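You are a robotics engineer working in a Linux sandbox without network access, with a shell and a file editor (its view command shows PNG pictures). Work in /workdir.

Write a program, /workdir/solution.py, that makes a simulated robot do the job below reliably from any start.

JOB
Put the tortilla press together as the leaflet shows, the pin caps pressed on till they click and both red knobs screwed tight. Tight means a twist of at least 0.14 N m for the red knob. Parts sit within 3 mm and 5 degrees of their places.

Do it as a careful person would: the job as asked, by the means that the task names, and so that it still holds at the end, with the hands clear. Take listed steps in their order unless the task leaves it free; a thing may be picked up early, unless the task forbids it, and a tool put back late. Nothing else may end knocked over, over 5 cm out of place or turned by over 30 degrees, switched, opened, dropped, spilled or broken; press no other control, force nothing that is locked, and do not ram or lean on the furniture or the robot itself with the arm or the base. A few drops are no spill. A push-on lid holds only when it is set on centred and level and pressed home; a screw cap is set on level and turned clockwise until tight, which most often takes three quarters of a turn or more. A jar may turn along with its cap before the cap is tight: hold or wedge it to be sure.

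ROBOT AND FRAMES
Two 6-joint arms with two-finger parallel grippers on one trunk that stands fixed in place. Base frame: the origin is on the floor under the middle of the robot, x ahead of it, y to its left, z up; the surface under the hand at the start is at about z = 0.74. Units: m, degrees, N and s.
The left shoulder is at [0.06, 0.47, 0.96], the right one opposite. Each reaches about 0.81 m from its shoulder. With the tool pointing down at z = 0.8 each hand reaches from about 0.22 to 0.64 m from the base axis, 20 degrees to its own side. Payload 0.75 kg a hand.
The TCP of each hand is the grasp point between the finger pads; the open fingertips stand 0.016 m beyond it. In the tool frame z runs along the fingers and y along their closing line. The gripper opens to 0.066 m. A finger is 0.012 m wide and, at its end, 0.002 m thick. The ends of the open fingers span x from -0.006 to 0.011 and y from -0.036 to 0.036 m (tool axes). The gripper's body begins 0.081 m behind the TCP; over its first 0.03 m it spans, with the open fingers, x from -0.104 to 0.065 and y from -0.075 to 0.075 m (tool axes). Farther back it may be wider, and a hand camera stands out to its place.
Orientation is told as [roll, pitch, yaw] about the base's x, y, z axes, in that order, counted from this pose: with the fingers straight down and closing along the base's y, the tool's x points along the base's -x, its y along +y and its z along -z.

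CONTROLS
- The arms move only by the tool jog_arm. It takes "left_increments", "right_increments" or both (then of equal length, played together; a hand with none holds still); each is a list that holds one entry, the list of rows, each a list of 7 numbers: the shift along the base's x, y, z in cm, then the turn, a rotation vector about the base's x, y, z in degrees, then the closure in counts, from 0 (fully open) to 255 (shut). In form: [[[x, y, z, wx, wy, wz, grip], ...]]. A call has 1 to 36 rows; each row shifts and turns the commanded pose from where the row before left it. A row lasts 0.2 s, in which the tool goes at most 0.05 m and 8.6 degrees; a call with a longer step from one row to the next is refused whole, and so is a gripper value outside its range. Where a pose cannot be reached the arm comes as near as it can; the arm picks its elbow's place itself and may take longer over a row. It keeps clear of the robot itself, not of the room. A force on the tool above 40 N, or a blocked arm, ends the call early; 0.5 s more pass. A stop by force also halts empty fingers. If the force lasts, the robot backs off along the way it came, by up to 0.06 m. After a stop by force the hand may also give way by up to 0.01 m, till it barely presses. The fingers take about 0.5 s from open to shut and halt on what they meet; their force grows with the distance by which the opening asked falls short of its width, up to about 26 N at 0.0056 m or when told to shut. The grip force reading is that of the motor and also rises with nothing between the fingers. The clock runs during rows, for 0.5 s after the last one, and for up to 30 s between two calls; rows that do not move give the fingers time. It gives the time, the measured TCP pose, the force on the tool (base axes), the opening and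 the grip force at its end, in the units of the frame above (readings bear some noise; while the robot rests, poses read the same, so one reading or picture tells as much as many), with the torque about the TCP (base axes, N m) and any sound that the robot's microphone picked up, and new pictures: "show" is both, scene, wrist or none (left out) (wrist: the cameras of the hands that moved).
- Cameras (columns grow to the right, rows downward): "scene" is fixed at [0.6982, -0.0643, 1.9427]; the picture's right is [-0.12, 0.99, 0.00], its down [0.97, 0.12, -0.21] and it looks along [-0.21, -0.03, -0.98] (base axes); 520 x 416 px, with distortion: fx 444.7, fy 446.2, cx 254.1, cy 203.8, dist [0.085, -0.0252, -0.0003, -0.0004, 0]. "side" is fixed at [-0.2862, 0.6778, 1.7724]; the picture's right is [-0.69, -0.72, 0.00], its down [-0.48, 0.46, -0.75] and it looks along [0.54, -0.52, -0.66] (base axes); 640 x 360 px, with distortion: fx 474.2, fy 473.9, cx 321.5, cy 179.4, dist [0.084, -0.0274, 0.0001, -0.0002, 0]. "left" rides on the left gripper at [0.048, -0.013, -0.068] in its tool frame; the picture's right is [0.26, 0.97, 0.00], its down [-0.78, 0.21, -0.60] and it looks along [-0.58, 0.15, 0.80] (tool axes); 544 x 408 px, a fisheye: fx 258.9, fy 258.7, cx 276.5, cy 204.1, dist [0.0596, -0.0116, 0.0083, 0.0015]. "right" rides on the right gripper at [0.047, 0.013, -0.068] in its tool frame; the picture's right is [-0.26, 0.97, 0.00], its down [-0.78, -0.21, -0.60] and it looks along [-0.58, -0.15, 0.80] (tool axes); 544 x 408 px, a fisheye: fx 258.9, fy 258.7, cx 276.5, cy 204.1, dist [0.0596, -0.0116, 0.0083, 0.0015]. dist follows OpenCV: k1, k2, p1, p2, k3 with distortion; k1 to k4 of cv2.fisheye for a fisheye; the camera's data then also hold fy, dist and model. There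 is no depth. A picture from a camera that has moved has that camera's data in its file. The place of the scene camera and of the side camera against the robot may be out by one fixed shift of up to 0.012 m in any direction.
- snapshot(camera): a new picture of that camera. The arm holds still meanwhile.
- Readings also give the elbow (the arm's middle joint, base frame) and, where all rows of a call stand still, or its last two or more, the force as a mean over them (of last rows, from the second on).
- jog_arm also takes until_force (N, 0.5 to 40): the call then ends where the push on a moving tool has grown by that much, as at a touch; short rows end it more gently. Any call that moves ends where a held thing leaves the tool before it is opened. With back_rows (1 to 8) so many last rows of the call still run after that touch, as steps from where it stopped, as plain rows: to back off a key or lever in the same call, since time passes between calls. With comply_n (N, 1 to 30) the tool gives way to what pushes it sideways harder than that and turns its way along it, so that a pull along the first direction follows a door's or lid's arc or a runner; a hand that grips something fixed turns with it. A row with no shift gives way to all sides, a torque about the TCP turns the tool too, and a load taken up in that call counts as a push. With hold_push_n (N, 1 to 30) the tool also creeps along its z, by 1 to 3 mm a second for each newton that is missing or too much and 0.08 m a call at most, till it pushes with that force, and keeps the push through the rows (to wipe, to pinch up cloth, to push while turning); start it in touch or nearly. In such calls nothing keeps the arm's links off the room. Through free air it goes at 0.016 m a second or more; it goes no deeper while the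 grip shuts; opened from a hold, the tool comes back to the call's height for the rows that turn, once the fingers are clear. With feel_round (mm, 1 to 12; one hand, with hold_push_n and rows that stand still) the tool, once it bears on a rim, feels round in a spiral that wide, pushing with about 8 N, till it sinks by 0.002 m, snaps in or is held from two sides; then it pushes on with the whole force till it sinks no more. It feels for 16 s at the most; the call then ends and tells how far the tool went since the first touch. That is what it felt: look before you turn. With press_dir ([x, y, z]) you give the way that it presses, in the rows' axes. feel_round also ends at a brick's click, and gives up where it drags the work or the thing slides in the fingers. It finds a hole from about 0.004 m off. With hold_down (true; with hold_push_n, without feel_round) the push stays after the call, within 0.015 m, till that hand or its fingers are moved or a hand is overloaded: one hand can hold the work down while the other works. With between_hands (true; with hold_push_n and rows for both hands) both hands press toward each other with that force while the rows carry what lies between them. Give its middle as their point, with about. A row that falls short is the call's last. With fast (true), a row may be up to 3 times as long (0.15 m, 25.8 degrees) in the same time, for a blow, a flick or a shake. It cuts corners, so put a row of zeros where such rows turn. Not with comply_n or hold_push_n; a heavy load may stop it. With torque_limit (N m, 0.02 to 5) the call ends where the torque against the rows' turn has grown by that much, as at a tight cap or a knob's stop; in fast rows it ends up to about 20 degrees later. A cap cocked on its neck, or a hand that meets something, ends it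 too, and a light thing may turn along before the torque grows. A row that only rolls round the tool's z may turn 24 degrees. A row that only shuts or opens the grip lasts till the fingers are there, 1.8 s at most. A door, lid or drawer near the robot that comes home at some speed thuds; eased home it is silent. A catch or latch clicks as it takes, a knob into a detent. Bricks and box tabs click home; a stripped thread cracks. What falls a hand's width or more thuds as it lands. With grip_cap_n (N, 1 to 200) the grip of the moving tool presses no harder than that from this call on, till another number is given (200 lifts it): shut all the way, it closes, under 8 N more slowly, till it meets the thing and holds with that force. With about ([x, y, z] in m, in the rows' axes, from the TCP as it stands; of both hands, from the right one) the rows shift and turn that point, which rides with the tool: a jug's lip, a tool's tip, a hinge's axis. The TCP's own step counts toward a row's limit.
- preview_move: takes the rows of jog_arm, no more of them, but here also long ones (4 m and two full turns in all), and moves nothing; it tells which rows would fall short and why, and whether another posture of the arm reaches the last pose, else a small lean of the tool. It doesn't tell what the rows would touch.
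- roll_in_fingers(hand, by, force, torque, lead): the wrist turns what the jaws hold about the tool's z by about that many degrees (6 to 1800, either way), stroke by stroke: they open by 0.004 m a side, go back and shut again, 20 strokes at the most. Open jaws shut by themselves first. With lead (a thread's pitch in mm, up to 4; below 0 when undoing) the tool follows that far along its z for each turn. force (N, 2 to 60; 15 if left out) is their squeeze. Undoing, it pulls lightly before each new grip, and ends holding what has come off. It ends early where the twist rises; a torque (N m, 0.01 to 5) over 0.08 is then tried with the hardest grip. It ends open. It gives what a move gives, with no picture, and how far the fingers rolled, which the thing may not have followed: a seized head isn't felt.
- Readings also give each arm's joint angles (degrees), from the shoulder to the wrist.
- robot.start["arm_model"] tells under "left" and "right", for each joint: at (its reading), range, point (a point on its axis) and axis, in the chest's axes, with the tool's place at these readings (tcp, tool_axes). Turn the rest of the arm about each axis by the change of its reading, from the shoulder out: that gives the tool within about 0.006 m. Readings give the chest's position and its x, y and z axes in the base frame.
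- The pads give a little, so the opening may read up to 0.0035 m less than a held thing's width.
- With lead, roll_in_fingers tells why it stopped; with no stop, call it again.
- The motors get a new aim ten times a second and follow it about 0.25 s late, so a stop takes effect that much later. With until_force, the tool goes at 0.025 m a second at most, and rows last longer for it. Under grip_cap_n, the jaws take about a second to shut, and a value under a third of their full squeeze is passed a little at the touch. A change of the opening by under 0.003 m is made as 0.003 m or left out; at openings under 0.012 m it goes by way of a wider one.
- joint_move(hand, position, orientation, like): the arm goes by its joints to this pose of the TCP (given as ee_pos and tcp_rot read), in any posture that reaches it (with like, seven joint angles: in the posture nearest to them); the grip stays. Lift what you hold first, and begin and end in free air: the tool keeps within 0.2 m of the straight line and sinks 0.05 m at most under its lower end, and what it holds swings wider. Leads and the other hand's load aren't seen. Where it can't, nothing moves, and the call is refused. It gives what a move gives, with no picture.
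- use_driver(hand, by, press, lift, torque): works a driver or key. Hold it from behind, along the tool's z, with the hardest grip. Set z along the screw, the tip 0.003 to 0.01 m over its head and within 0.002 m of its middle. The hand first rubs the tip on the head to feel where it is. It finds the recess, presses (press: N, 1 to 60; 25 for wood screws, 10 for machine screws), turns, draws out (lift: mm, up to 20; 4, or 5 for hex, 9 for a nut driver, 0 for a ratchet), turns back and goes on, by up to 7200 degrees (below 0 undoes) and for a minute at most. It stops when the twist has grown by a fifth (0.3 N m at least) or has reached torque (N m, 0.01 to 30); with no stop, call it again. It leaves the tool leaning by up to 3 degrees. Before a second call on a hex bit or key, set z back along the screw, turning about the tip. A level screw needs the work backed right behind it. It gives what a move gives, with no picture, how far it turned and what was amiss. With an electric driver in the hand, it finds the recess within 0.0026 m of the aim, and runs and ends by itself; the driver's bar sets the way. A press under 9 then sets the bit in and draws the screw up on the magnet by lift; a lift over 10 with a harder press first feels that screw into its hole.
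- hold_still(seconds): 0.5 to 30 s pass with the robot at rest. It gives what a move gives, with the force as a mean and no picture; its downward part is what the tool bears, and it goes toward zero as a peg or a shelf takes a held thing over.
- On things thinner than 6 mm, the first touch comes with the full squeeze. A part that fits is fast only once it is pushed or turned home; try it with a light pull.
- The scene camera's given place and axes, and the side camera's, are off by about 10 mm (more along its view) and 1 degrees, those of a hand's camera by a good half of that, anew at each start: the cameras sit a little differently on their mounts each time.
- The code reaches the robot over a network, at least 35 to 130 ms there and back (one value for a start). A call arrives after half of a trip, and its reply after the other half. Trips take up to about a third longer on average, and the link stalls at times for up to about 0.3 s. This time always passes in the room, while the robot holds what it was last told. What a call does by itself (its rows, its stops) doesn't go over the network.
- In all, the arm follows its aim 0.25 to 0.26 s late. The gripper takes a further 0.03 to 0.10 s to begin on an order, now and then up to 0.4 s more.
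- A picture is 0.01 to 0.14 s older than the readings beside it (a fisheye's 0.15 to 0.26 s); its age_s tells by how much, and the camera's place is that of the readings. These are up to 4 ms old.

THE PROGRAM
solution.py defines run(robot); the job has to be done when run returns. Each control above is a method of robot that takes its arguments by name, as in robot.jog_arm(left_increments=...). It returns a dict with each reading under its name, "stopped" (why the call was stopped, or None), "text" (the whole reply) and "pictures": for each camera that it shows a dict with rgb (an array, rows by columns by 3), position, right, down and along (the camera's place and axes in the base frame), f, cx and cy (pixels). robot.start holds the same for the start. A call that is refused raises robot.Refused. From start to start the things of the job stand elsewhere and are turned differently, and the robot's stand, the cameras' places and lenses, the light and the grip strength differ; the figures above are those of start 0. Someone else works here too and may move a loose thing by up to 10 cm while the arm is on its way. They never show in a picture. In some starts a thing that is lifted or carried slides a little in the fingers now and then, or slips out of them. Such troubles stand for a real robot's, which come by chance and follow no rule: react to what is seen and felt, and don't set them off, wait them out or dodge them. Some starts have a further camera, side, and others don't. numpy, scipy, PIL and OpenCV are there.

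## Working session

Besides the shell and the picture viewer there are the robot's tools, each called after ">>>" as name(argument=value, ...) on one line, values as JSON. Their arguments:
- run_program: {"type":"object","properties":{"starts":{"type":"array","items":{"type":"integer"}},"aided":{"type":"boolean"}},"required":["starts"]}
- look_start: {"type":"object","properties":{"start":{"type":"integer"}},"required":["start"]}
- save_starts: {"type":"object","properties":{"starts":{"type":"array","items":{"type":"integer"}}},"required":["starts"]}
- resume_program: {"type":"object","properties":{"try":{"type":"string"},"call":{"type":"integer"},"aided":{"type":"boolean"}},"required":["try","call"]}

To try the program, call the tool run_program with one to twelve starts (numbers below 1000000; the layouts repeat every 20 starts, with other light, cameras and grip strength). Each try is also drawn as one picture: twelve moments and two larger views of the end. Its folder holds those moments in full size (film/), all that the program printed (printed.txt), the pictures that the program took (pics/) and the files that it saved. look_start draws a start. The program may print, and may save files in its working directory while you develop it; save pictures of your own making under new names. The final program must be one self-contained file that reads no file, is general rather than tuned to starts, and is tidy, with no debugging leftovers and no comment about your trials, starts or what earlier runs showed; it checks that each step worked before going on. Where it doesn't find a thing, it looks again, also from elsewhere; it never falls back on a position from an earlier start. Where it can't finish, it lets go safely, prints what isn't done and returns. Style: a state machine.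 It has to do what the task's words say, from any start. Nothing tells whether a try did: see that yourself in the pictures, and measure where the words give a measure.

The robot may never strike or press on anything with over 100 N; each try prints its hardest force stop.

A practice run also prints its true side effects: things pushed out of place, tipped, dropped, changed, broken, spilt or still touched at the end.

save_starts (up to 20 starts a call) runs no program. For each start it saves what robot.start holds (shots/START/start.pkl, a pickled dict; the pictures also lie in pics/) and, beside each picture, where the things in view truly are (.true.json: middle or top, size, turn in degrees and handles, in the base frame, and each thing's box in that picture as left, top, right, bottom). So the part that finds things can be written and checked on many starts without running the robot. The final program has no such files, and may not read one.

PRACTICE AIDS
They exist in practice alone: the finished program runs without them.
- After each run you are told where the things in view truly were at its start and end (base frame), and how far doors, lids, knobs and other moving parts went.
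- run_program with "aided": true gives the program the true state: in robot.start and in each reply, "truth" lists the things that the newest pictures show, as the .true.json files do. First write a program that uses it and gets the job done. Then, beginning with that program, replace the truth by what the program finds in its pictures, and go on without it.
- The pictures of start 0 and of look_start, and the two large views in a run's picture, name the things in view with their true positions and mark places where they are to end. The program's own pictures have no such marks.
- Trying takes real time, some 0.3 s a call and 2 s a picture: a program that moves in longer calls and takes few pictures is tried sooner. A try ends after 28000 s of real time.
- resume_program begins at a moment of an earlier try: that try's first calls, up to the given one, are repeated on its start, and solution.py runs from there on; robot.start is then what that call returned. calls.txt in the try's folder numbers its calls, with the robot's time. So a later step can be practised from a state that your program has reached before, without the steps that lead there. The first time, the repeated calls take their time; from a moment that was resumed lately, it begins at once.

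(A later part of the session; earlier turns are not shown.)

```bash
cd /workdir && cat src/a_geom.py src/b_shapes.py
```

```text
import itertools
import math

import cv2
import numpy as np
from scipy.spatial import ConvexHull
from scipy.spatial.transform import Rotation

# ---------------------------------------------------------------- geometry

TABLE = 0.74
X, Y, Z = np.eye(3)
TOOL_DOWN = np.diag([-1.0, 1.0, -1.0])
norm = np.linalg.norm


def unit(v):
    return v / (norm(v, axis=-1, keepdims=True) + 1e-12)


def rot(vec):
    """Rotation matrix of a rotation vector in radians."""
    return cv2.Rodrigues(np.asarray(vec, float))[0]


def turn(axis, degrees):
    return rot(axis * math.radians(degrees))


def rotvec(R):
    return Rotation.from_matrix(R).as_rotvec()


def frame(p=(0, 0, 0), R=None):
    T = np.eye(4)
    T[:3, 3] = p
    if R is not None:
        T[:3, :3] = R
    return T


def flat(x, y, yaw, z=TABLE):
    return frame((x, y, z), turn(Z, yaw))


def inv(T):
    return frame(-T[:3, :3].T @ T[:3, 3], T[:3, :3].T)


def apply(T, points):
    return np.asarray(points, float) @ T[:3, :3].T + T[:3, 3]


def shifted(T, d):
    return frame(T[:3, 3] + d, T[:3, :3])


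def nudged(T, twist):
    """T shifted by twist[:3] and turned about its own origin by twist[3:]."""
    return frame(T[:3, 3] + twist[:3], rot(twist[3:]) @ T[:3, :3])


def turned(T, axis, degrees, centre):
    """T turned about the line through `centre` along `axis`."""
    R = turn(axis, degrees)
    return frame(centre - R @ centre, R) @ T


def twist_to(A, B):
    return np.r_[B[:3, 3] - A[:3, 3], rotvec(B[:3, :3] @ A[:3, :3].T)]


def angle(A, B):
    return math.degrees(norm(twist_to(A, B)[3:]))


def heading(v):
    return math.degrees(math.atan2(v[1], v[0]))


def wrap(degrees, period=360.0):
    return (degrees + period / 2) % period - period / 2


def tool_axes(yaw, lean=0.0, side_lean=0.0):
    """Fingers down, then leaning toward the heading `yaw` and to the left of it."""
    return turn(Z, yaw) @ turn(X, side_lean) @ turn(Y, -lean) @ TOOL_DOWN


def spin(axis, angles):
    """Rotation matrices about the coordinate axis number `axis`, for any array of angles in radians."""
    R = np.zeros(np.shape(angles) + (3, 3))
    i, j = (axis + 1) % 3, (axis + 2) % 3
    R[..., axis, axis] = 1
    R[..., i, i] = R[..., j, j] = np.cos(angles)
    R[..., j, i] = np.sin(angles)
    R[..., i, j] = -R[..., j, i]
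    return R


class Chain:
    """Kinematics of one arm: waist, shoulder, elbow and a spherical wrist. Takes arrays of postures, in radians."""

    LOW, HIGH = np.radians([-130, -70, 24, -160, 12, -165]), np.radians([130, 65, 160, 160, 118, 165])
    STIFFNESS = np.array([62, 280, 150, 115, 140, 100])

    def __init__(self, model, chest):
        points = np.array(model["point"])[[0, 1, 3, 4, 5, 6]] + chest
        mirror = np.sign(model["axis"][0][2])
        self.signs = np.array([mirror, 1, 1, mirror, 1, mirror])
        self.shoulder = points[1]
        upper = points[2] - points[1]
        self.upper = norm(upper)
        reach = upper[:2] @ unit(points[4, :2] - points[1, :2])
        self.bend = math.atan2(reach, upper[2]) - math.radians(model["at"][1])
        self.fore = norm(points[4] - points[2])
        self.hand = norm(np.array(model["tcp"]) + chest - points[4])

    def read(self, angles, tool):
        """The posture that best agrees with the rounded readings of the joints and of the tool."""
        q = np.radians(np.array(angles)[[0, 1, 3, 4, 5, 6]]) * self.signs
        weights = np.array([6, 6, 6, 1, 1, 1])
        J = self.jacobian(q, tool[:3, 3]) * weights[:, None]
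        return q + np.linalg.solve(J.T @ J + np.eye(6), J.T @ (twist_to(self.pose(q), tool) * weights))

    def links(self, q):
        """Tool pose, elbow and wrist."""
        waist = spin(2, q[..., 0])
        elbow = self.shoulder + (waist @ spin(1, q[..., 1] + self.bend))[..., 2] * self.upper
        forearm = waist @ spin(1, q[..., 1] + q[..., 2])
        wrist = elbow + forearm[..., 2] * self.fore
        T = np.tile(np.eye(4), q.shape[:-1] + (1, 1))
        T[..., :3, :3] = forearm @ spin(2, q[..., 3]) @ spin(1, q[..., 4]) @ spin(2, q[..., 5])
        T[..., :3, 3] = wrist + T[..., :3, 2] * self.hand
        return T, elbow, wrist

    def pose(self, q):
        return self.links(q)[0]

    def jacobian(self, q, point):
        T, elbow, wrist = self.links(q)
        across, forearm = spin(2, q[0])[:, 1], unit(wrist - elbow)
        axes = np.array([Z, across, across, forearm, rot(forearm * q[3]) @ across, T[:3, 2]])
        arms = point - np.array([self.shoulder, self.shoulder, elbow, wrist, wrist, wrist])
        return np.vstack([np.cross(axes, arms).T, axes.T])

    def solve(self, T):
        """Joint angles with the elbow up; the elbow is straight where the pose is out of reach."""
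        w = T[..., :3, 3] - T[..., :3, 2] * self.hand - self.shoulder
        cos = np.clip((np.sum(w * w, -1) - self.upper ** 2 - self.fore ** 2) / (2 * self.upper * self.fore), -1, 1)
        knee = np.arccos(cos)
        rise = np.arctan2(self.fore * np.sin(knee), self.upper + self.fore * cos)
        q1, q3 = np.arctan2(w[..., 1], w[..., 0]), knee + self.bend
        q2 = np.arctan2(np.hypot(w[..., 0], w[..., 1]), w[..., 2]) - rise - self.bend
        W = np.swapaxes(spin(2, q1) @ spin(1, q2 + q3), -1, -2) @ T[..., :3, :3]
        return np.stack([q1, q2, q3, np.arctan2(W[..., 1, 2], W[..., 0, 2]), np.arccos(np.clip(W[..., 2, 2], -1, 1)),
                         np.arctan2(W[..., 2, 1], -W[..., 2, 0])], -1)

    def margin(self, q):
        """Degrees by which a posture stays inside the joint ranges in use, and the elbow off the side wall."""
        elbow_y = self.shoulder[1] + self.upper * np.sin(q[..., 0]) * np.sin(q[..., 1] + self.bend)
        return np.minimum(np.degrees(np.minimum(q - self.LOW, self.HIGH - q).min(-1)), (elbow_y + 0.54) * 1000)

    def droop(self, q):
        """How far the joints give under the arm's weight, and half the width of their friction bands."""
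        forearm = self.fore * math.sin(q[1] + q[2])
        reach = self.upper * math.sin(q[1] + self.bend) + forearm
        return (np.radians([0, 2.3 * reach, 2.0 * forearm, 0, 0.15, -0.1]),
                np.radians([0.16, 0.25 + 1.15 * abs(reach), 0.42, 0.17, 0.2, 0.17]))


# ---------------------------------------------------------------- shapes of the parts, in mm

WOOD, RED, GREEN, PAPER, OTHER, CLOTH = range(6)


def prism(outline, low, high, axis=2):
    return np.vstack([np.insert(np.array(outline, float), axis, h, axis=1) for h in (low, high)])


def block(low, high):
    return np.array(list(itertools.product(*zip(low, high))), float)


def outline(left, right, low, high, below=0.0, above=0.0):
    """A rectangle with its lower and upper corners cut off."""
    lower = [(left, low + below), (left + below, low), (right - below, low), (right, low + below)]
    upper = [(right, high - above), (right - above, high), (left + above, high), (left, high - above)]
    return np.array(lower[:4 if below else 1] + ([] if below else lower[3:]) + (upper if above else upper[1:3]))


def board(profile, half_width, bevel=1.0):
    """A profile in the x-z plane, drawn out along y, with bevelled edges."""
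    along = unit(np.roll(profile, -1, 0) - profile)
    inward = np.c_[-along[:, 1], along[:, 0]]
    before = np.roll(inward, 1, 0)
    inner = profile + bevel * (inward + before) / (1 + np.sum(inward * before, 1, keepdims=True))
    return np.vstack([prism(profile, bevel - half_width, half_width - bevel, 1),
                      prism(inner, -half_width, half_width, 1)])


def lathe(profile, axis, centre=(0, 0, 0), sides=24):
    """A solid of (position, radius) pairs around one axis."""
    a = (np.arange(sides) + 0.5) * 2 * math.pi / sides
    return np.vstack([np.insert(r * np.c_[np.cos(a), np.sin(a)], axis, h, axis=1) for h, r in profile]) + centre


def spread(count):
    return (np.arange(count) * 0.618034 + 0.3) % 1


class Shape:
    """A union of convex pieces, with samples of its edges and of its surface."""

    def __init__(self, pieces, material=None, holes=(), boxes=None, step=1.0, skin=90):
        self.material, self.holes, self.step = material, holes, step / 1000
        self.pieces = [v / 1000 for v, _ in pieces]
        self.colours = [c for _, c in pieces]
        hulls = [ConvexHull(v) for v in self.pieces]
        self.planes = [h.equations[np.unique(h.equations.round(5), axis=0, return_index=True)[1]] for h in hulls]
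        self.balls = np.array([self.ball(v) for v in self.pieces])
        self.bound = self.ball(np.vstack(self.pieces))
        spans = np.array(boxes) / 1000 if boxes else np.array([(v.min(0), v.max(0)) for v in self.pieces])
        self.boxes = [(s.mean(0), (s[1] - s[0]) / 2) for s in spans]
        self.boxed = boxes is not None or all(len(p) < 20 for p in self.planes) and material != "paper"
        if material:
            self.sample_edges(hulls, holes)
            self.sample_skin(hulls, skin)
            self.points = np.vstack([self.skin, self.P[self.rank < 150 / len(self.P)]])

    @staticmethod
    def ball(points):
        centre = (points.min(0) + points.max(0)) / 2
        return np.r_[centre, norm(points - centre, axis=1).max()]

    def sample_edges(self, hulls, holes):
        rows = []
        for hull, colour in zip(hulls, self.colours):
            normals = hull.equations[:, :3]
            for i, k in itertools.product(range(len(normals)), range(3)):
                j = hull.neighbors[i, k]
                if j > i and normals[i] @ normals[j] < 0.9999:
                    a, b = hull.points[np.delete(hull.simplices[i], k)]
                    n = max(1, round(norm(b - a) / self.step))
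                    same = np.r_[unit(b - a), normals[i], normals[j], colour]
                    rows.append(np.c_[np.linspace(a, b, 2 * n + 1)[1::2], np.tile(same, (n, 1))])
        E = np.vstack(rows)
        for one, two in ((slice(6, 9), slice(9, 12)), (slice(9, 12), slice(6, 9))):
            n1, n2 = E[:, one], E[:, two]
            onward = unit(n2 - n1 * np.sum(n1 * n2, 1, keepdims=True))
            E = E[~self.inside(E[:, :3] + 2e-4 * onward - 2e-5 * n1) & ~self.inside(E[:, :3] + 2e-4 * n1 - 2e-5 * onward)]
        solid = len(E)
        for centre, normal, radius, colour in holes:
            ring = unit(lathe([(0, 1)], int(np.argmax(np.abs(normal))), sides=round(6.28e-3 * radius / self.step)))
            same = np.tile(np.r_[normal, normal, colour], (len(ring), 1))
            E = np.vstack([E, np.c_[(centre + ring * radius) / 1000, np.cross(normal, ring), same]])
        self.P, self.T, self.A, self.B = E[:, :3], E[:, 3:6], E[:, 6:9], E[:, 9:12]
        self.colour, self.rank = E[:, 12].astype(int), spread(len(E))
        self.mark = (np.arange(len(E)) >= solid) | (self.colour == OTHER)
        self.smooth = (np.sum(self.A * self.B, 1) > 0.8) & (np.arange(len(E)) < solid)

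    def sample_skin(self, hulls, count):
        faces = np.vstack([h.points[h.simplices] for h in hulls])
        normals = np.vstack([h.equations[:, :3] for h in hulls])
        colours = np.concatenate([[c] * len(h.simplices) for h, c in zip(hulls, self.colours)])
        area = norm(np.cross(faces[:, 1] - faces[:, 0], faces[:, 2] - faces[:, 0]), axis=1) / 2
        rng = np.random.default_rng(0)
        pick = rng.choice(len(area), 20 * count, p=area / area.sum())
        points = np.einsum("ij,ijk->ik", rng.dirichlet(np.ones(3), len(pick)), faces[pick])
        outer = ~self.inside(points + 1e-4 * normals[pick])
        points, pick = points[outer], pick[outer]
        both, chosen, gap = np.c_[points, normals[pick] * 0.15 * self.bound[3]], [], np.inf
        for _ in range(count):
            chosen.append(np.argmax(gap))
            gap = np.minimum(gap, norm(both - both[chosen[-1]], axis=1))
        owner = np.argmin(norm(both[:, None] - both[chosen], axis=2), 1)
        share = np.bincount(owner, minlength=count) * area.sum() / len(outer)
        self.skin, self.skin_colour = points[chosen], colours[pick[chosen]]
        self.skin_area = normals[pick[chosen]] * share[:, None]

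    def inside(self, points):
        return np.any([(points @ p[:, :3].T + p[:, 3]).max(1) < 0 for p in self.planes], 0)

    def distance(self, points):
        """Signed distance of points from the shape, on the safe side."""
        if not self.boxed:
            return np.min([(points @ p[:, :3].T + p[:, 3]).max(1) for p in self.planes], 0)
        gaps = [np.abs(points - centre) - half for centre, half in self.boxes]
        return np.min([norm(np.maximum(g, 0), axis=1) + np.minimum(g.max(1), 0) for g in gaps], 0)

    def cast(self, origin, rays):
        """Distance along each unit ray to the shape; infinite where it misses."""
        found = np.full(len(rays), np.inf)
        to = self.balls[:, :3] - origin
        ahead = rays @ to.T
        near = (np.sum(to * to, 1) - np.maximum(ahead, 0) ** 2 < self.balls[:, 3] ** 2)
        for k in np.flatnonzero(near.any(0)):
            planes, which = self.planes[k], np.flatnonzero(near[:, k])
            slope = rays[which] @ planes[:, :3].T
            t = -(planes[:, :3] @ origin + planes[:, 3]) / np.where(np.abs(slope) < 1e-12, 1e-12, slope)
            enter, leave = np.where(slope < 0, t, 0).max(1), np.where(slope < 0, np.inf, t).min(1)
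            found[which] = np.minimum(found[which], np.where(np.maximum(enter, 0) < leave, enter, np.inf))
        return found


SLOT_X, SLOT_Y, BASE_TOP = 109.7, 26.5, 32.0
PLATE_STUD, LEVER_STUD = (-55.5, -58, 14), (120, 0, 26)


def base_shape():
    pieces, inner = [], 94.7
    for low, high, half, flare in ((0, 12, 10.6, 2), (12, BASE_TOP, 6.5, 3)):
        pieces.append(block((-inner, -90, low), (inner, 90, high)))
        a, b = SLOT_Y - half, SLOT_Y + half
        tongue = [(inner, a), (124, a), (130, a - flare), (inner, -a), (124, -a), (130, flare - a)]
        cheek = [(inner, b), (124, b), (130, b + flare), (130, 81.5), (121.5, 90), (inner, 90)]
        pieces += [prism(np.array(tongue) * (sx, 1), low, high) for sx in (1, -1)]
        pieces += [prism(np.array(cheek) * s, low, high) for s in itertools.product((1, -1), repeat=2)]
    boxes = [((-inner, -90, 0), (inner, 90, BASE_TOP))]
    boxes += [((-130, a, 0), (130, b, BASE_TOP)) for a, b in ((-90, -33), (-20, 20), (33, 90))]
    return Shape([(v, WOOD) for v in pieces], "base", boxes=boxes, step=2, skin=220)


def bores(x, z, half_width):
    return [(np.array([x, s * half_width, z]), s * Y, 7.0, WOOD) for s in (1, -1)]


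def stud(at):
    return lathe([(0, 2.7), (11.3, 2.7)], 2, at, 12), OTHER


def upright_shape(height):
    pieces = [board(outline(-15, 15, 0, 10), 10), board(outline(-15, 15, 10, 34), 6),
              board(outline(-15, 15, 34, height, above=7), 10)]
    return Shape([(v, WOOD) for v in pieces], "pale", bores(0, height - 18, 10), skin=140,
                 boxes=[((-15, -10, 0), (15, 10, height))])


def plate_shape():
    slab = prism(outline(-85, 85, -85, 85, 8, 8), 0, 14)
    rib = board(np.array([(-68, 14), (85, 14), (85, 46), (-62, 46), (-68, 40)], float), 15, 0.01)
    tongue = board(np.array([(85, 18), (119, 18), (125, 24), (125, 40), (119, 46), (85, 46)], float), 15, 0.01)
    return Shape([(slab, WOOD), (rib, WOOD), (tongue, WOOD), stud(PLATE_STUD)], "plate", bores(110, 32, 15),
                 boxes=[(v.min(0), v.max(0)) for v in (slab, rib, tongue, stud(PLATE_STUD)[0])], step=1.5, skin=260)


OCTAGON = 11 / math.cos(math.pi / 8)
KNOB_PROFILE = [(0, 8.7), (20.3, 16.4), (29.8, 15.4), (36, 10.3)]
SHAPES = {
    "leaflet": Shape([(prism([(-97, 0), (55, 265), (97, 0)], -210, 210, 1), PAPER)], "paper", step=4, skin=200),
    "base": base_shape(),
    "plate": plate_shape(),
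    "lever": Shape([(board(outline(-140.5, 140.5, 0, 26, 5, 5), 15), WOOD), stud(LEVER_STUD)], "pale",
                   bores(-126, 13, 15), step=1.5, skin=200),
    "rest": Shape([(block((-37.5, -55, 0), (37.5, 55, 16)), WOOD)], "rest", step=2,
                  boxes=[((-37.5, -55, 0), (37.5, 55, 22))]),
    "tall": upright_shape(110),
    "short": upright_shape(82),
    "pin": Shape([(lathe([(-6, 11), (6, 11)], 0), GREEN), (lathe([(6, 5), (90.5, 5), (93, 3)], 0), WOOD)], "pale"),
    "cap": Shape([(lathe([(-9, OCTAGON), (9, OCTAGON)], 0, sides=8), GREEN)], "green",
                 [(np.array([-9, 0, 0]), -X, 7.0, GREEN)], step=0.7, skin=70),
    "knob": Shape([(lathe(KNOB_PROFILE, 2), RED)], "red", skin=70),
}

FINGER = [np.vstack([block((-0.5, 0.3, 18.5), (7.5, 2.7, 19)), block((-20, 4, -33), (19.5, 22.5, -32.5)),
                     block((-26, 7, -55), (18, 27, -49))]),
          lathe([(7, 10.5), (27, 10.5)], 1, (17.5, 0, -50.5), 12), block((-23, 7, -81), (20, 27, -55))]
FINGERS = [Shape([(v * (1, side, 1), OTHER) for v in FINGER]) for side in (1, -1)]
PALM = Shape([(block(*span), OTHER) for span in (
    ((-22, -76, -102), (20, 76, -76)), ((-40, -28, -225), (25, 28, -100)), ((-106, -30, -138), (-40, 30, -93)),
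    ((20, -26, -95), (65, 26, -68)))])
LINK = Shape([(block((-30, -30, -25), (30, 30, 325)), OTHER)])
STAND = Shape([(block((-400, -700, 690), (177, 700, 833)), OTHER)])
```

```bash
cd /workdir && cat src/c_vision.py 
```

```text
# ---------------------------------------------------------------- pictures

def ramp(value, low, high):
    return np.clip((value - low) / (high - low), 0, 1)


def sample(image, uv):
    uv = uv.astype(np.float32)
    return cv2.remap(image, uv[..., 0], uv[..., 1], cv2.INTER_LINEAR, borderMode=cv2.BORDER_CONSTANT)


class Picture:
    """One camera picture with the robot's state at that time. Colours are judged against the tablecloth's."""

    def __init__(self, camera, data, state, tone=None):
        self.camera, self.state = camera, state
        self.focal, self.centre = np.float32([[data["f"], data["fy"]], [data["cx"], data["cy"]]])
        self.dist, self.fisheye = data["dist"], data["model"] == "fisheye"
        self.raw = data["rgb"]
        self.size = np.array(self.raw.shape[1::-1])
        self.tone, self.maps = tone, None

    def develop(self):
        """Work out the smoothed picture and how much each pixel looks like each colour."""
        if self.maps:
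            return
        rgb = cv2.GaussianBlur(self.raw.astype(np.float32), (0, 0), 0.65)
        log = np.log(rgb + 6)
        red, yellow = log[..., 0] - log[..., 1], log[..., 1] - log[..., 2]
        if self.tone is None:
            cloth = (red < 0.02) & (yellow < 0.1) & (rgb[..., 1] > 70)
        else:
            cloth = (np.abs(red - self.tone[0]) < 0.07) & (np.abs(yellow - self.tone[1]) < 0.09) & (rgb[..., 1] > 70)
        if cloth.sum() > (50 if self.tone is None else 8000):
            self.tone = [float(np.median(v[cloth])) for v in (red, yellow, rgb[..., 1])]
        self.tone = self.tone or [-0.15, -0.08, 170.0]
        red, yellow, light = red - self.tone[0], yellow - self.tone[1], rgb.max(2) / self.tone[2]
        lit = ramp(light, 0.07, 0.14)
        scarlet = ramp(red - 0.8 * np.maximum(yellow - 0.2, 0), 0.6, 0.85) * lit
        green = ramp(yellow - 2 * red, 0.35, 0.6) * ramp(-red, -0.06, 0.06) * lit
        warmth = red + 0.3 * np.minimum(yellow, red) - 0.14 * ramp(-light, -0.45, -0.25)
        wood = ramp(warmth, 0.24, 0.37) * (1 - ramp(red, 0.9, 1.1)) * lit
        paper = ramp(red, 0.09, 0.15) * ramp(-red, -0.34, -0.27) * ramp(-yellow, -0.33, -0.26) * ramp(light, 0.55, 0.7)
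        cloth = ramp(-red, -0.2, -0.1) * (1 - green) * ramp(light, 0.25, 0.4)
        self.maps = [wood, scarlet, green, paper, np.ones_like(wood), cloth]
        self.rgb = rgb * (170 / self.tone[2])
        dim = 0.45 * ramp(-light, -0.3, -0.2)
        glossy = [np.maximum(m, cv2.dilate(m, np.ones((9, 9))) * (1 - cloth) * 0.7) for m in (scarlet, green)]
        brown = np.maximum(wood, 0.7 * ramp(red, 0.2, 0.3) * ramp(-red, -1.1, -0.9) * ramp(light, 0.15, 0.25))
        self.insides = [np.maximum(m, dim * (1 - cloth)) for m in (brown, *glossy)] + self.maps[PAPER:]
        self.valid = np.zeros_like(wood)
        self.valid[2:-2, 2:-2] = 1
        if self.fisheye:
            rows, columns = np.indices(wood.shape)
            self.valid *= np.hypot(columns - self.centre[0], rows - self.centre[1]) < 0.525 * self.size[0]

    def shelve(self):
        self.maps = self.insides = self.rgb = self.valid = None

    def project(self, points):
        """Pixels of points given in the camera's frame."""
        x, y, z = points[..., 0], points[..., 1], points[..., 2]
        k, r = self.dist, np.hypot(x, y) + 1e-9
        if self.fisheye:
            t = np.minimum(np.arctan2(r, z), 1.7)
            s = t * t
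            gain = t * (1 + s * (k[0] + s * (k[1] + s * (k[2] + s * k[3])))) / r
        else:
            t = np.minimum(r / np.maximum(z, 1e-3), 1.2)
            gain = t * (1 + t * t * (k[0] + t * t * k[1])) / r
        return points[..., :2] * gain[..., None] * self.focal + self.centre

    def shows(self, uv):
        inside = np.all((uv > 2) & (uv < self.size - 3), -1)
        return inside & (norm(uv - self.centre, axis=-1) < 0.52 * self.size[0]) if self.fisheye else inside

    def silhouette(self, shape, C):
        mask = np.zeros(self.raw.shape[:2], np.uint8)
        for piece in shape.pieces:
            if len(piece) < 40:
                piece = np.vstack([(piece[:, None] * w + piece * (1 - w)).reshape(-1, 3) for w in (0.25, 0.5)])
            uv = self.project(apply(C, piece)).astype(np.float32)
            if not np.all(np.abs(uv - self.size / 2) < self.size * 0.62, 1).any():
                continue
            cv2.fillConvexPoly(mask, np.round(cv2.convexHull(uv) * 8).astype(np.int32), 1, shift=3)
        return mask


def cast_all(scene, rays):
    """Distance to the first of the (shape, pose) pairs that each ray from the camera meets, and its index."""
    best, who = np.full(len(rays), np.inf), np.full(len(rays), -1)
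    for k, (shape, C) in enumerate(scene):
        to = apply(C, shape.bound[:3])
        near = np.flatnonzero(to @ to - np.maximum(rays @ to, 0) ** 2 < shape.bound[3] ** 2)
        if len(near):
            t = shape.cast(-C[:3, 3] @ C[:3, :3], rays[near] @ C[:3, :3])
            closer = t < best[near]
            best[near[closer]], who[near[closer]] = t[closer], k
    return best, who


class Edges:
    """The edges of a shape that should show in a picture, each with the brightness steps found across it."""

    def __init__(self, picture, shape, C, others, spacing=3.0, limit=450):
        self.picture, self.shape = picture, shape
        origin = -C[:3, 3] @ C[:3, :3]
        sight = shape.P - origin
        far = norm(sight, axis=1)
        sight /= far[:, None]
        a, b = np.sum(sight * shape.A, 1), np.sum(sight * shape.B, 1)
        rim = (a < 0) != (b < 0)
        length = picture.focal[0] * shape.step / far * np.sqrt(np.maximum(1 - np.sum(sight * shape.T, 1) ** 2, 0))
        use = (rim | ((np.maximum(a, b) < -0.12) & ~shape.smooth)) & (shape.rank < length / spacing)
        use[use] = picture.shows(picture.project(apply(C, shape.P[use])))
        use = np.flatnonzero(use)
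        use = np.sort(use[np.argsort(shape.rank[use] / length[use])[:2 * limit]])
        out = unit(shape.A[use] + shape.B[use])
        along = np.where(shape.smooth[use, None], unit(np.cross(out, sight[use])), shape.T[use])
        side = unit(np.cross(along, sight[use]))
        side *= np.where(np.sum(side * out, 1) < 0, -1, 1)[:, None]
        points, side = apply(C, shape.P[use]), side @ C[:3, :3].T
        pixel = far[use, None] / picture.focal[0]
        clear = shape.cast(origin, unit(shape.P[use] + 2e-4 * out - origin)) > far[use] - 5e-4
        scene = [(shape, C)] + others
        outer, behind = cast_all(scene, unit(points + 1.5 * pixel * side))
        inner = cast_all(others, unit(points - 1.5 * pixel * side))[0]
        keep = clear & (inner > far[use] - 0.001) & ((outer > far[use] - 0.002) | (behind == 0))
        keep &= np.cumsum(keep) * 0.618034 % 1 < limit / max(keep.sum(), 1)
        alike = np.array([s.material == shape.material for s, _ in scene] + [False])
        self.index, self.side = use[keep], side[keep]
        self.points, self.rim = shape.P[self.index], rim[self.index]
        self.colour, self.mark = shape.colour[self.index], shape.mark[self.index]
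        self.free = self.rim & (behind[keep] < 0) & ~self.mark
        self.strong = self.rim & ~self.mark & (~alike[behind[keep]] | (self.colour != WOOD) & (behind[keep] > 0))
        self.along = along[keep] @ C[:3, :3].T
        self.count = len(self.index)

    def linearise(self, C):
        points = apply(C, self.points)
        uv = self.picture.project(points)
        slope = np.stack([(self.picture.project(points + 1e-6 * e) - uv) * 1e6 for e in np.eye(3)], 2)
        tangent = unit(np.einsum("nij,nj->ni", slope, self.along))
        normal = np.c_[-tangent[:, 1], tangent[:, 0]]
        normal *= np.where(np.einsum("ni,nij,nj->n", normal, slope, self.side) < 0, -1, 1)[:, None]
        push = np.einsum("ni,nij->nj", normal, slope)
        self.uv, self.normal, self.tangent = uv, normal, tangent
        self.J = np.c_[push, np.cross(points - C[:3, 3], push)]

    def scan(self, reach, keep=4):
        """Find the likeliest steps within `reach` pixels to either side of each edge point."""
        picture = self.picture
        step = 0.5 if reach < 12 else 1.0
        offsets = np.arange(-math.ceil(reach) - 4, math.ceil(reach) + 4.01, step)
        grid = self.uv[:, None] + offsets[None, :, None] * self.normal[:, None]
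        rgb = sum(sample(picture.rgb, grid + k * self.tangent[:, None]) for k in (-1.2, 0, 1.2)) / 3
        own = np.zeros(grid.shape[:2], np.float32)
        for colour in np.unique(self.colour):
            own[self.colour == colour] = sample(picture.insides[colour], grid[self.colour == colour])
        cloth, valid = sample(picture.maps[CLOTH], grid), sample(picture.valid, grid)
        one = round(1 / step)

        def at(values, shift):
            return values[:, 3 * one + shift:values.shape[1] - 3 * one + shift]

        def change(shift):
            after, before = at(rgb, shift + one), at(rgb, shift - one)
            return norm(after - before, axis=2), after + before

        (left, _), (rise, level), (right, _) = change(-1), change(0), change(1)
        contrast = rise / np.sqrt(ramp(level.mean(2), -20, 240))
        inside = np.maximum(at(own, -2 * one), at(own, -3 * one))
        plausible = np.where(self.mark[:, None], 1, 0.1 + 0.9 * np.where(self.rim[:, None], inside,
                                                                         np.maximum(inside, at(own, 2 * one))))
        outside = np.maximum(at(cloth, 2 * one), at(cloth, 3 * one))
        weight = np.where(self.free[:, None], 0.45 + 0.55 * outside, np.where(self.strong, 0.8, 0.5)[:, None])
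        weight = weight * plausible * ramp(contrast, 5, 24) * (rise >= np.maximum(left, right)) * (at(valid, 0) > 0.99)
        best = np.argsort(-weight, axis=1)[:, :keep]
        left, rise, right, self.weight = (np.take_along_axis(v, best, 1) for v in (left, rise, right, weight))
        shift = np.clip((left - right) / np.minimum(left - 2 * rise + right, -1e-6) / 2, -0.5, 0.5)
        self.offset = offsets[best + 3 * one] + shift * step
        middle = len(offsets) // 2
        self.seen = valid[:, middle] > 0.99
        self.lit = 0.2 + 0.8 * ramp(rgb[:, middle - 3 * one:middle + 3 * one].max((1, 2)), 55, 100)

    def search(self, cover, reach, rng):
        """The twist within the given covariance that lays the edges on the most steps."""
        root = np.linalg.cholesky(cover + 1e-14 * np.eye(6))
        thin = slice(None, None, 1 + self.count // 160)
        G, offset, weight = self.J[thin] @ root, self.offset[thin], self.weight[thin]
        values, axes = np.linalg.eigh(G.T @ G / len(G))
        tries, blur = rng.normal(size=(1200, 6)) * 1.3, max(reach / 5, 0.8)
        tries[0] = 0
        while True:
            bins = np.arange(-reach - blur, reach + 1.5 * blur, blur / 2)
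            table = (weight[:, None] * np.exp(-0.5 * ((bins[:, None] - offset[:, None]) / blur) ** 2)).max(2)
            table[:, [0, -1]] = 0
            cells = np.clip(np.rint((tries @ G.T - bins[0]) / (blur / 2)), 0, len(bins) - 1).astype(int)
            score = table[np.arange(len(G)), cells].mean(1) - 0.004 * np.sum(tries * tries, 1)
            elite = tries[np.argsort(-score)[:12]]
            if blur < 0.85:
                return root @ elite[0]
            scale = np.minimum(0.6 * blur / np.sqrt(np.maximum(values, 1e-9)), 0.7)
            tries = np.vstack([elite, np.repeat(elite, 50, 0) + (rng.normal(size=(600, 6)) * scale) @ axes.T])
            blur = max(blur * 0.65, 0.8)

    def settle(self, start, cover, before):
        """Robust least squares from the twist `start`; `before` is how far the pose has left its prior already."""
        prior, d = np.linalg.inv(cover + 1e-14 * np.eye(6)), start
        J = np.c_[self.J, self.rim]
        for width in (1.6, 1.2, 1.0, 0.9):
            miss = self.offset - (self.J @ d)[:, None]
            fit = self.weight / (1 + (miss / width) ** 2) ** 2
            pick = np.argmax(fit, 1)[:, None]
            self.miss, w, self.found = (np.take_along_axis(v, pick, 1)[:, 0] for v in (miss, fit, self.weight))
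            w = w * 5 / max(1, w.sum() / 40)
            H, g = J.T @ (w[:, None] * J), J.T @ (w * self.miss)
            swell = H[:6, 6] / (H[6, 6] + 1 / 0.25 ** 2)
            H, g = H[:6, :6] - np.outer(swell, H[6, :6]), g[:6] - swell * g[6]
            move = np.linalg.solve(H + prior, g - prior @ (before + d))
            d, g = d + move, g - H @ move
        self.H, self.g = H, g
        self.good = (np.abs(self.miss) < 1.1) * ramp(self.found, 0.1, 0.4)
        judged = self.strong & self.seen
        self.support = float(np.maximum(self.good, self.lit)[judged].sum())
        self.quality = float(self.good[judged].sum() / max(self.support, 1))
        across = self.normal * (self.good * judged)[:, None]
        self.cornered = np.linalg.eigvalsh(across.T @ across)[0] > 4
        self.score = float(np.sum((self.good - 0.5) * self.seen * np.where(self.strong, 1, 0.5)))
        return d


def fit_shape(picture, shape, C, cover, others, rng):
    """Fit a shape's pose C in the camera's frame, known within `cover`. Returns the pose and its edges, or None."""
    start, edges = C, None
    for attempt in range(4):
        edges = Edges(picture, shape, C, others)
        if edges.strong.sum() < 8:
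            return None
        edges.linearise(C)
        scatter = math.sqrt(np.percentile(np.einsum("ni,ij,nj->n", edges.J, cover, edges.J), 85))
        reach = min(3 * scatter + 1.5, 70) if attempt == 0 else min(3 * scatter + 1.5, 2.5 + 0.25 * moved)
        edges.scan(reach, 4 if reach < 15 else 7)
        shrink = min(1.0, reach / (3 * scatter)) ** 2
        guess = edges.search(cover * shrink, reach, rng) if reach > 3 else np.zeros(6)
        d = edges.settle(guess, cover, twist_to(start, C))
        C, moved = nudged(C, d), np.percentile(np.abs(edges.J @ d), 90)
        if moved < 2.5:
            break
    return C, edges


def mark_contrast(picture, shape, C, scene):
    """How clearly the shape's holes look dark and its studs grey, summed over those in view."""
    total = 0.0
    marks = [(centre, normal, 2.8, 9.0, True) for centre, normal, _, _ in shape.holes]
    marks += [(np.append(v.mean(0)[:2], v[:, 2].min() + 0.002) * 1000, Z, 1.0, 8.0, False)
              for v, colour in zip(shape.pieces, shape.colours) if colour == OTHER]
    for centre, normal, inner, outer, hole in marks:
        ring = unit(lathe([(0, 1)], int(np.argmax(np.abs(normal))), sides=8))
        points = apply(C, (centre + np.vstack([ring * inner, ring * outer])) / 1000)
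        far, uv = norm(points, axis=1), picture.project(points)
        facing = -unit(points[0]) @ C[:3, :3] @ normal
        pixels = picture.focal[0] * (0.007 * facing if hole else 0.004) / far[0]
        if pixels > 2 and picture.shows(uv).all() and (cast_all(scene, unit(points))[0] > far - 0.003).all():
            rgb = sample(picture.rgb, uv[None])[0] + 10
            value = rgb.max(1) if hole else rgb[:, 0] / rgb[:, 2]
            total += min(pixels / 5, 1) * (1 - value[:8].mean() / np.median(value[8:]))
    return total
```

```bash
cd /workdir && cat src/d_world.py src/dev_log.py
```

```text
# ---------------------------------------------------------------- what is where

def sigmas(mm, degrees):
    return np.r_[np.broadcast_to(mm, 3) / 1000, np.radians(np.broadcast_to(degrees, 3))]


def cross_matrix(v):
    return np.array([[0, -v[2], v[1]], [v[2], 0, -v[0]], [-v[1], v[0], 0]])


SIDES = ("left", "right")
STATES = 6 * 26
JOINT_OFFSETS = np.radians([1.0, 0.6, 0.7, 2.8, 2.0, 3.0])
HAND_PLAY = sigmas(0.5, 0.2)
TABLE_PLAY = sigmas((5, 5, 0.05), (0.05, 0.05, 5))


class Node:
    """A frame with an uncertain pose in its parent's frame; it owns six states of the filter."""

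    def __init__(self, slot, parent, local):
        self.states, self.parent, self.local = slice(6 * slot, 6 * slot + 6), parent, local

    def pose(self):
        return self.parent.pose() @ self.local if self.parent else self.local

    def correct(self, local, change):
        self.local = nudged(local, change)

    def jacobian(self, point):
        J = self.parent.jacobian(point) if self.parent else np.zeros((6, STATES))
        R = self.parent.pose()[:3, :3] if self.parent else np.eye(3)
        lever = cross_matrix(self.pose()[:3, 3] - point)
        J[:, self.states] = np.block([[R, lever @ R], [np.zeros((3, 3)), R]])
        return J


class Flange(Node):
    """The tool where the joint readings and their unknown offsets put it."""

    def __init__(self, slot, chain):
        super().__init__(slot, None, np.zeros(6))
        self.chain, self.q, self.cached = chain, None, None

    def read(self, q):
        self.q, self.cached = q, None

    def pose(self):
        if self.cached is None:
            self.cached = self.chain.pose(self.q + self.local)
        return self.cached

    def correct(self, local, change):
        self.local, self.cached = local + change, None

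    def jacobian(self, point):
        J = np.zeros((6, STATES))
        J[:, self.states] = self.chain.jacobian(self.q + self.local, point)
        return J


class Part(Node):
    def __init__(self, slot, kind):
        super().__init__(slot, None, np.eye(4))
        self.kind, self.shape, self.known = kind, SHAPES[kind], False
        self.doubt, self.certainty, self.play = 0, 0.0, TABLE_PLAY


class World:
    """One Kalman filter over the arms' offsets, the cameras' places and the parts' poses."""

    KINDS = ("leaflet", "base", "plate", "lever", "rest", "tall", "tall", "short", "short",
             "pin", "pin", "knob", "knob", "cap", "cap")

    def __init__(self, start):
        self.rng = np.random.default_rng(0)
        self.P = np.zeros((STATES, STATES))
        slots = itertools.count()
        chest = np.array(start["chest position"])
        self.chains = {s: Chain(start["arm_model"][s], chest) for s in SIDES}
        self.flanges = {s: Flange(next(slots), self.chains[s]) for s in SIDES}
        self.hands = {s: Node(next(slots), self.flanges[s], np.eye(4)) for s in SIDES}
        self.state, self.tones, self.cameras = None, {}, {}
        self.set_state(self.read_state(start))
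        for name, data in start["pictures"].items():
            axes = Rotation.from_matrix(np.c_[data["right"], data["down"], data["along"]])
            given = frame(data["position"], axes.as_matrix())
            if name in SIDES:
                given = inv(self.flanges[name].pose()) @ given
            self.cameras[name] = Node(next(slots), self.hands.get(name), given)
        self.parts = [Part(next(slots), kind) for kind in self.KINDS]
        self.nodes = [*self.flanges.values(), *self.hands.values(), *self.cameras.values(), *self.parts]
        self.doubt_calibration()

    def of_kind(self, kind):
        return [p for p in self.parts if p.kind == kind]

    def read_state(self, reply):
        state = {}
        for s in SIDES:
            R = Rotation.from_euler("xyz", reply[s + "_tcp_rot"], degrees=True).as_matrix() @ TOOL_DOWN
            state[s] = (self.chains[s].read(reply[s + "_joint angles"], frame(reply[s + "_ee_pos"], R)),
                        reply[s + "_opening"])
        return state

    def set_state(self, state):
        """Take over joint readings. The farther an arm has moved, the less is known of its hand's play."""
        for s in SIDES:
            moved = np.abs(state[s][0] - self.state[s][0]).max() if self.state else 1.0
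            kept, hand = math.exp(-moved / 0.25), self.hands[s]
            self.flanges[s].read(state[s][0])
            hand.local = nudged(np.eye(4), kept * twist_to(np.eye(4), hand.local))
            self.P[hand.states] *= kept
            self.P[:, hand.states] *= kept
            self.loosen(hand, HAND_PLAY * math.sqrt(1 - kept ** 2))
        self.state = state

    def save(self):
        return self.P.copy(), [node.local for node in self.nodes]

    def restore(self, saved):
        self.P = saved[0].copy()
        for node, local in zip(self.nodes, saved[1]):
            node.correct(local, np.zeros(6))

    def loosen(self, node, sigma):
        """Add uncertainty: six standard deviations, or a covariance."""
        self.P[node.states, node.states] += np.diag(sigma ** 2) if sigma.ndim == 1 else sigma

    def reset(self, node, sigma):
        self.P[node.states] = self.P[:, node.states] = 0
        self.loosen(node, sigma)

    def put(self, part, parent, local, sigma, play=TABLE_PLAY):
        """Give a part a pose in its parent's frame; `play` is how it could shift there unnoticed."""
        part.parent, part.local, part.known, part.doubt, part.play = parent, local, True, 0, play
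        self.reset(part, sigma)

    def doubt_calibration(self):
        for s in SIDES:
            self.reset(self.flanges[s], JOINT_OFFSETS)
        for name, camera in self.cameras.items():
            R = camera.local[:3, :3]
            shift, tilt = ((4, 4, 9), 0.7) if name in SIDES else ((12, 12, 20), 1.2)
            axes = np.kron(np.eye(2), R) * sigmas(shift, tilt)
            self.reset(camera, axes @ axes.T)

    def picture(self, camera, data):
        picture = Picture(camera, data, self.state, self.tones.get(camera))
        picture.develop()
        self.tones[camera] = picture.tone
        return picture

    def posture(self, side):
        return self.flanges[side].q + self.flanges[side].local

    def arm_shapes(self, side, hand=None):
        """The arm's shapes with their poses: as it is, or with the hand at the given pose."""
        chain, half = self.chains[side], self.state[side][1] / 2
        hand, q = (self.hands[side].pose(), self.posture(side)) if hand is None else (hand, chain.solve(hand))
        links = ((chain.shoulder, q[1] + chain.bend), (chain.links(q)[1], q[1] + q[2]))
        return ([(PALM, hand)] + [(f, hand @ frame(Y * half * s)) for f, s in zip(FINGERS, (1, -1))]
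                + [(LINK, frame(at, spin(2, q[0]) @ spin(1, pitch))) for at, pitch in links])

    def scene_from(self, camera, without=()):
        """All known shapes with their poses in a camera's frame."""
        view = inv(self.cameras[camera].pose())
        things = [(p.shape, p.pose()) for p in self.parts if p.known and p not in without] + [(STAND, np.eye(4))]
        for side in SIDES:
            things += self.arm_shapes(side)[side == camera:]
        return [(shape, view @ T) for shape, T in things]

    def relation(self, camera, part):
        """A part's pose in a camera's frame, and how it changes with the states."""
        eye, T = self.cameras[camera].pose(), part.pose()
        J = part.jacobian(T[:3, 3]) - self.cameras[camera].jacobian(T[:3, 3])
        return inv(eye) @ T, np.kron(np.eye(2), eye[:3, :3].T) @ J

    def measure(self, picture, part):
        C, A = self.relation(picture.camera, part)
        if not picture.shows(picture.project(apply(C, part.shape.skin))).any():
            return None
        far = norm(apply(C, part.shape.bound[:3]))
        floor = np.diag(sigmas(0.1 + 0.8 * far, 0.1) ** 2)
        cover = A @ self.P @ A.T + floor
        fit = fit_shape(picture, part.shape, C, cover, self.scene_from(picture.camera, [part]), self.rng)
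        if fit is None:
            return None
        found, edges = fit
        soften = np.linalg.inv(np.eye(6) + edges.H @ floor)
        edges.H, edges.g, edges.pose = soften @ edges.H, soften @ edges.g, found
        pull = edges.H @ twist_to(C, found) + edges.g
        shift = cover @ np.linalg.solve(np.eye(6) + edges.H @ cover, pull)
        edges.surprise = math.sqrt(max(shift @ np.linalg.solve(cover, shift), 0))
        edges.doubtful = edges.support >= 20 and (edges.quality < 0.65 or edges.surprise > 4.5)
        return edges

    def absorb(self, camera, part, edges):
        """Iterated Kalman update with one fitted pose."""
        before, change = [n.local for n in self.nodes], np.zeros(STATES)
        for _ in range(4):
            C, A = self.relation(camera, part)
            gain = self.P @ A.T @ np.linalg.inv(np.eye(6) + edges.H @ A @ self.P @ A.T)
            step = gain @ (edges.H @ (twist_to(C, edges.pose) + A @ change) + edges.g) - change
            change += step
            for node, local in zip(self.nodes, before):
                node.correct(local, change[node.states])
            if np.abs(step).max() < 0.004:
                break
        self.P -= gain @ edges.H @ A @ self.P
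        self.P = (self.P + self.P.T) / 2

    def check_direction(self, picture, part):
        """Gather what the holes and studs tell about which end is which; turn the part round if it is wrong."""
        flip = frame(R=turn(Z, 180))
        C, scene = self.relation(picture.camera, part)[0], self.scene_from(picture.camera, [part])
        part.certainty += mark_contrast(picture, part.shape, C, scene)
        part.certainty -= mark_contrast(picture, part.shape, C @ flip, scene)
        if part.certainty < 0:
            part.local, part.certainty = part.local @ flip, -part.certainty

    def bare_share(self, picture, part):
        """How much of the place where a part should show is bare cloth."""
        C, shape = self.relation(picture.camera, part)[0], part.shape
        points, middle = apply(C, shape.skin), apply(C, shape.bound[:3])
        facing = -np.sum(unit(points) * unit(shape.skin_area @ C[:3, :3].T), 1) > 0.4
        points += unit(middle - points) * min(2 * norm(middle) / picture.focal[0], 0.006)
        uv = picture.project(points)
        use = facing & picture.shows(uv)
        use[use] = cast_all(self.scene_from(picture.camera, [part]), unit(points[use]))[0] > norm(points[use], axis=1)
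        return float(sample(picture.maps[CLOTH], uv[None, use]).mean()) if use.sum() > 0.3 * facing.sum() + 2 else 0.0

    def track(self, picture, part, may_shift):
        """Fit a part where it is expected; if that doesn't suit, allow for its having shifted."""
        edges = self.measure(picture, part)
        if may_shift and edges and edges.doubtful:
            firm = self.P.copy()
            self.loosen(part, part.play)
            again = self.measure(picture, part)
            needed = max(0.7, edges.quality + (0.15 if edges.surprise < 4.5 else -0.05))
            if again and again.support >= 20 and again.cornered and again.quality > needed:
                note("shifted", part.kind, picture.camera, "%.2f %.1f -> %.2f %.1f" % (edges.quality, edges.surprise, again.quality, again.surprise), twist_to(self.relation(picture.camera, part)[0], again.pose) * np.r_[[1000] * 3, [57.3] * 3])  #D
                return again
            self.P = firm
        return edges

    def learn(self, picture, part, edges):
        """Take over a fit if it is good enough."""
        edges.taken = edges.quality > 0.55 and edges.support >= 10 and edges.surprise < 6
        if edges.taken:
            self.absorb(picture.camera, part, edges)
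            part.doubt = 0
            if part.kind in ("lever", "cap") and part.parent is None:
                self.check_direction(picture, part)
        return edges

    def observe(self, picture, parts, trust=False):
        """Fit these parts in a picture, the doubtful ones last, and learn from the good fits. Returns the fits by
        part. A part hasn't shifted if something that is mounted on it is plainly still in its place."""
        fits, doubtful = {}, []
        for part in parts:
            edges = self.measure(picture, part) if part.known else None
            if edges and edges.doubtful and not trust:
                doubtful.append(part)
            elif edges:
                fits[part] = self.learn(picture, part, edges)
        for part in doubtful:
            anchored = any(p.parent is part and e.taken and e.support >= 40 and e.quality > 0.8 for p, e in fits.items())
            edges = self.track(picture, part, not anchored)
            if edges:
                fits[part] = self.learn(picture, part, edges)
        for part, edges in fits.items():
            if not edges.taken and not trust:
                part.doubt += 2 if self.bare_share(picture, part) > 0.3 else edges.support >= 25 and edges.quality < 0.3
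        return fits




# ---- development only
import pickle, time, os, io, zlib, traceback, json
np.set_printoptions(precision=3, suppress=True, linewidth=220)
DEV = {"t": 0.0, "n": 0, "pic": 0, "notes": None}
def note(*a):
    if DEV["notes"] is None:
        DEV["notes"] = open("notes.txt", "a")
    print("[%d %.0f]" % (DEV["n"], DEV["t"]), *a, file=DEV["notes"], flush=True)
class Logged:
    def __init__(s, robot):
        s._r = robot; s.start = robot.start; s.Refused = robot.Refused; s.f = open("log.pkl", "wb"); s._put("start", {}, robot.start)
    def _put(s, name, k, d):
        e = {a: b for a, b in d.items() if a != "pictures"}
        DEV["t"] = d.get("time", DEV["t"])
        job = DEV.get("job")
        extra = {a.side: (a.aim, a.meant) for a in job.arms.values()} if job else None
        pickle.dump((name, k, e, extra, DEV["n"]), s.f); s.f.flush()
        if d.get("stopped"): note("STOPPED", d["stopped"])
        odd = [l for l in d.get("text", "").split("\n") if not l.startswith(("time:", "left", "right", "chest", "hardest", "stops so far"))]
        if odd and name != "snapshot" and name != "start": note("TEXT", odd)
    def __getattr__(s, name):
        def f(**k):
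            d = getattr(s._r, name)(**k); DEV["n"] += 1; s._put(name, k, d); return d
        return f
def _named():
    G = globals(); m = {}
    for k, v in G.items():
        if isinstance(v, (type, Shape)) and getattr(v, "__module__", None) == G.get("__name__"): m["g:" + k] = v
    for k, v in SHAPES.items(): m["s:" + k] = v
    return m
def dev_dumps(o):
    ids = {id(v): k for k, v in _named().items()}; b = io.BytesIO()
    class P(pickle.Pickler):
        def persistent_id(s, x):
            if isinstance(x, Logged): return "robot"
            if isinstance(x, Picture): return "none"
            return ids.get(id(x))
    P(b).dump(o); return b.getvalue()
def dev_loads(data, robot=None):
    m = _named(); m["robot"] = robot; m["none"] = None
    class U(pickle.Unpickler):
        def persistent_load(s, k): return m[k]
    return U(io.BytesIO(data)).load()
def dev_checkpoint(job, state):
    os.makedirs("ck", exist_ok=True); note("== STATE", state)
    open("ck/%04d.pkl" % DEV["n"], "wb").write(dev_dumps((job, state, DEV["t"], DEV["n"], DEV["pic"])))
def dev_trouble():
    note("TROUBLE", traceback.format_exc().strip().split("\n")[-1], [f.name for f in traceback.extract_tb(__import__("sys").exc_info()[2])])
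def dev_before(world):
    return dev_dumps(world)
def dev_draw(pic, fits, sc=1.5):
    im = cv2.resize((255 * (pic.raw[:, :, ::-1] / 255.) ** 0.7).astype(np.uint8), None, fx=sc, fy=sc, interpolation=cv2.INTER_CUBIC)
    for p, e in fits.items():
        uv = pic.project(apply(e.pose, e.points))
        for u, g, s in zip(uv, e.good, e.strong):
            c = ((0, 255, 0) if s else (255, 255, 0)) if g > 0.3 else ((0, 0, 255) if s else (255, 0, 255))
            cv2.circle(im, (int((u[0] + .5) * sc), int((u[1] + .5) * sc)), 1 if sc > 1.2 else 0, c, -1)
        c = uv.mean(0); cv2.putText(im, "%s %.2f s%.1f" % (p.kind, e.quality, e.surprise), (int(c[0] * sc) - 30, max(12, int(uv[:, 1].min() * sc) - 4)), 0, 0.4, (255, 255, 255) if e.taken else (0, 0, 255), 1)
    return im
def dev_overlay(world, pic, fits, before):
    os.makedirs("ov", exist_ok=True); DEV["pic"] += 1
    name = "ov/%04d_%s" % (DEV["n"], pic.camera)
    meta = dict(f=pic.focal[0], fy=pic.focal[1], cx=pic.centre[0], cy=pic.centre[1], dist=pic.dist, model="fisheye" if pic.fisheye else "x", rgb=cv2.imencode(".png", pic.raw, [cv2.IMWRITE_PNG_COMPRESSION, 1])[1])
    pickle.dump((zlib.compress(before, 1), pic.camera, meta), open(name + ".pkl", "wb"))
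    note("look", pic.camera, " ".join("%s%s:%.2f/%.0f/%.1f" % ("" if e.taken else "!", p.kind, e.quality, e.support, e.surprise) for p, e in fits.items() if e.support >= 10 and (pic.camera != "scene" or not e.taken)))
def dev_run(robot):
    robot = Logged(robot); state = "survey"
    if robot.start["time"] > 0:
        cands = [dev_loads(open("/workdir/runs/%s/ck/%04d.pkl" % (l.split()[0], int(l.split()[1])), "rb").read(), robot) for l in open("/workdir/resume.txt") if l.strip()]
        job, state, t, DEV["n"], DEV["pic"] = min(cands, key=lambda c: abs(c[2] - robot.start["time"]))
        note("resumed", t, robot.start["time"])
        old = job.world.state; job.world.set_state(job.world.read_state(robot.start))
        note("drift", [np.degrees(old[s][0] - job.world.state[s][0]) for s in SIDES])
    else:
        job = Job(robot)
    DEV["job"] = job
    try:
        if robot.start["time"] > 0 and os.path.exists("/workdir/resume.py"):
            env = dict(globals(), job=job, state=state, robot_time=robot.start["time"]); exec(open("/workdir/resume.py").read(), env); state = env["state"]
        job.run(state)
    except Exception:
        note(traceback.format_exc()); print(traceback.format_exc()[-700:])
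    note("final", [(p.kind, p.pose()[:3, 3].round(4).tolist()) for p in job.world.parts if p.known])
def dev_pose(seat, part):
    R = seat.host.pose()[:3, :3]
    t = twist_to(seat.goal(part, 0.0), part.pose()).reshape(2, 3) @ R * [[1000], [57.3]]
    return "at %s rot %s lead %s" % (t[0].round(1), t[1].round(1), (seat.offset(part, seat.lead) * 1000).round(1))
```

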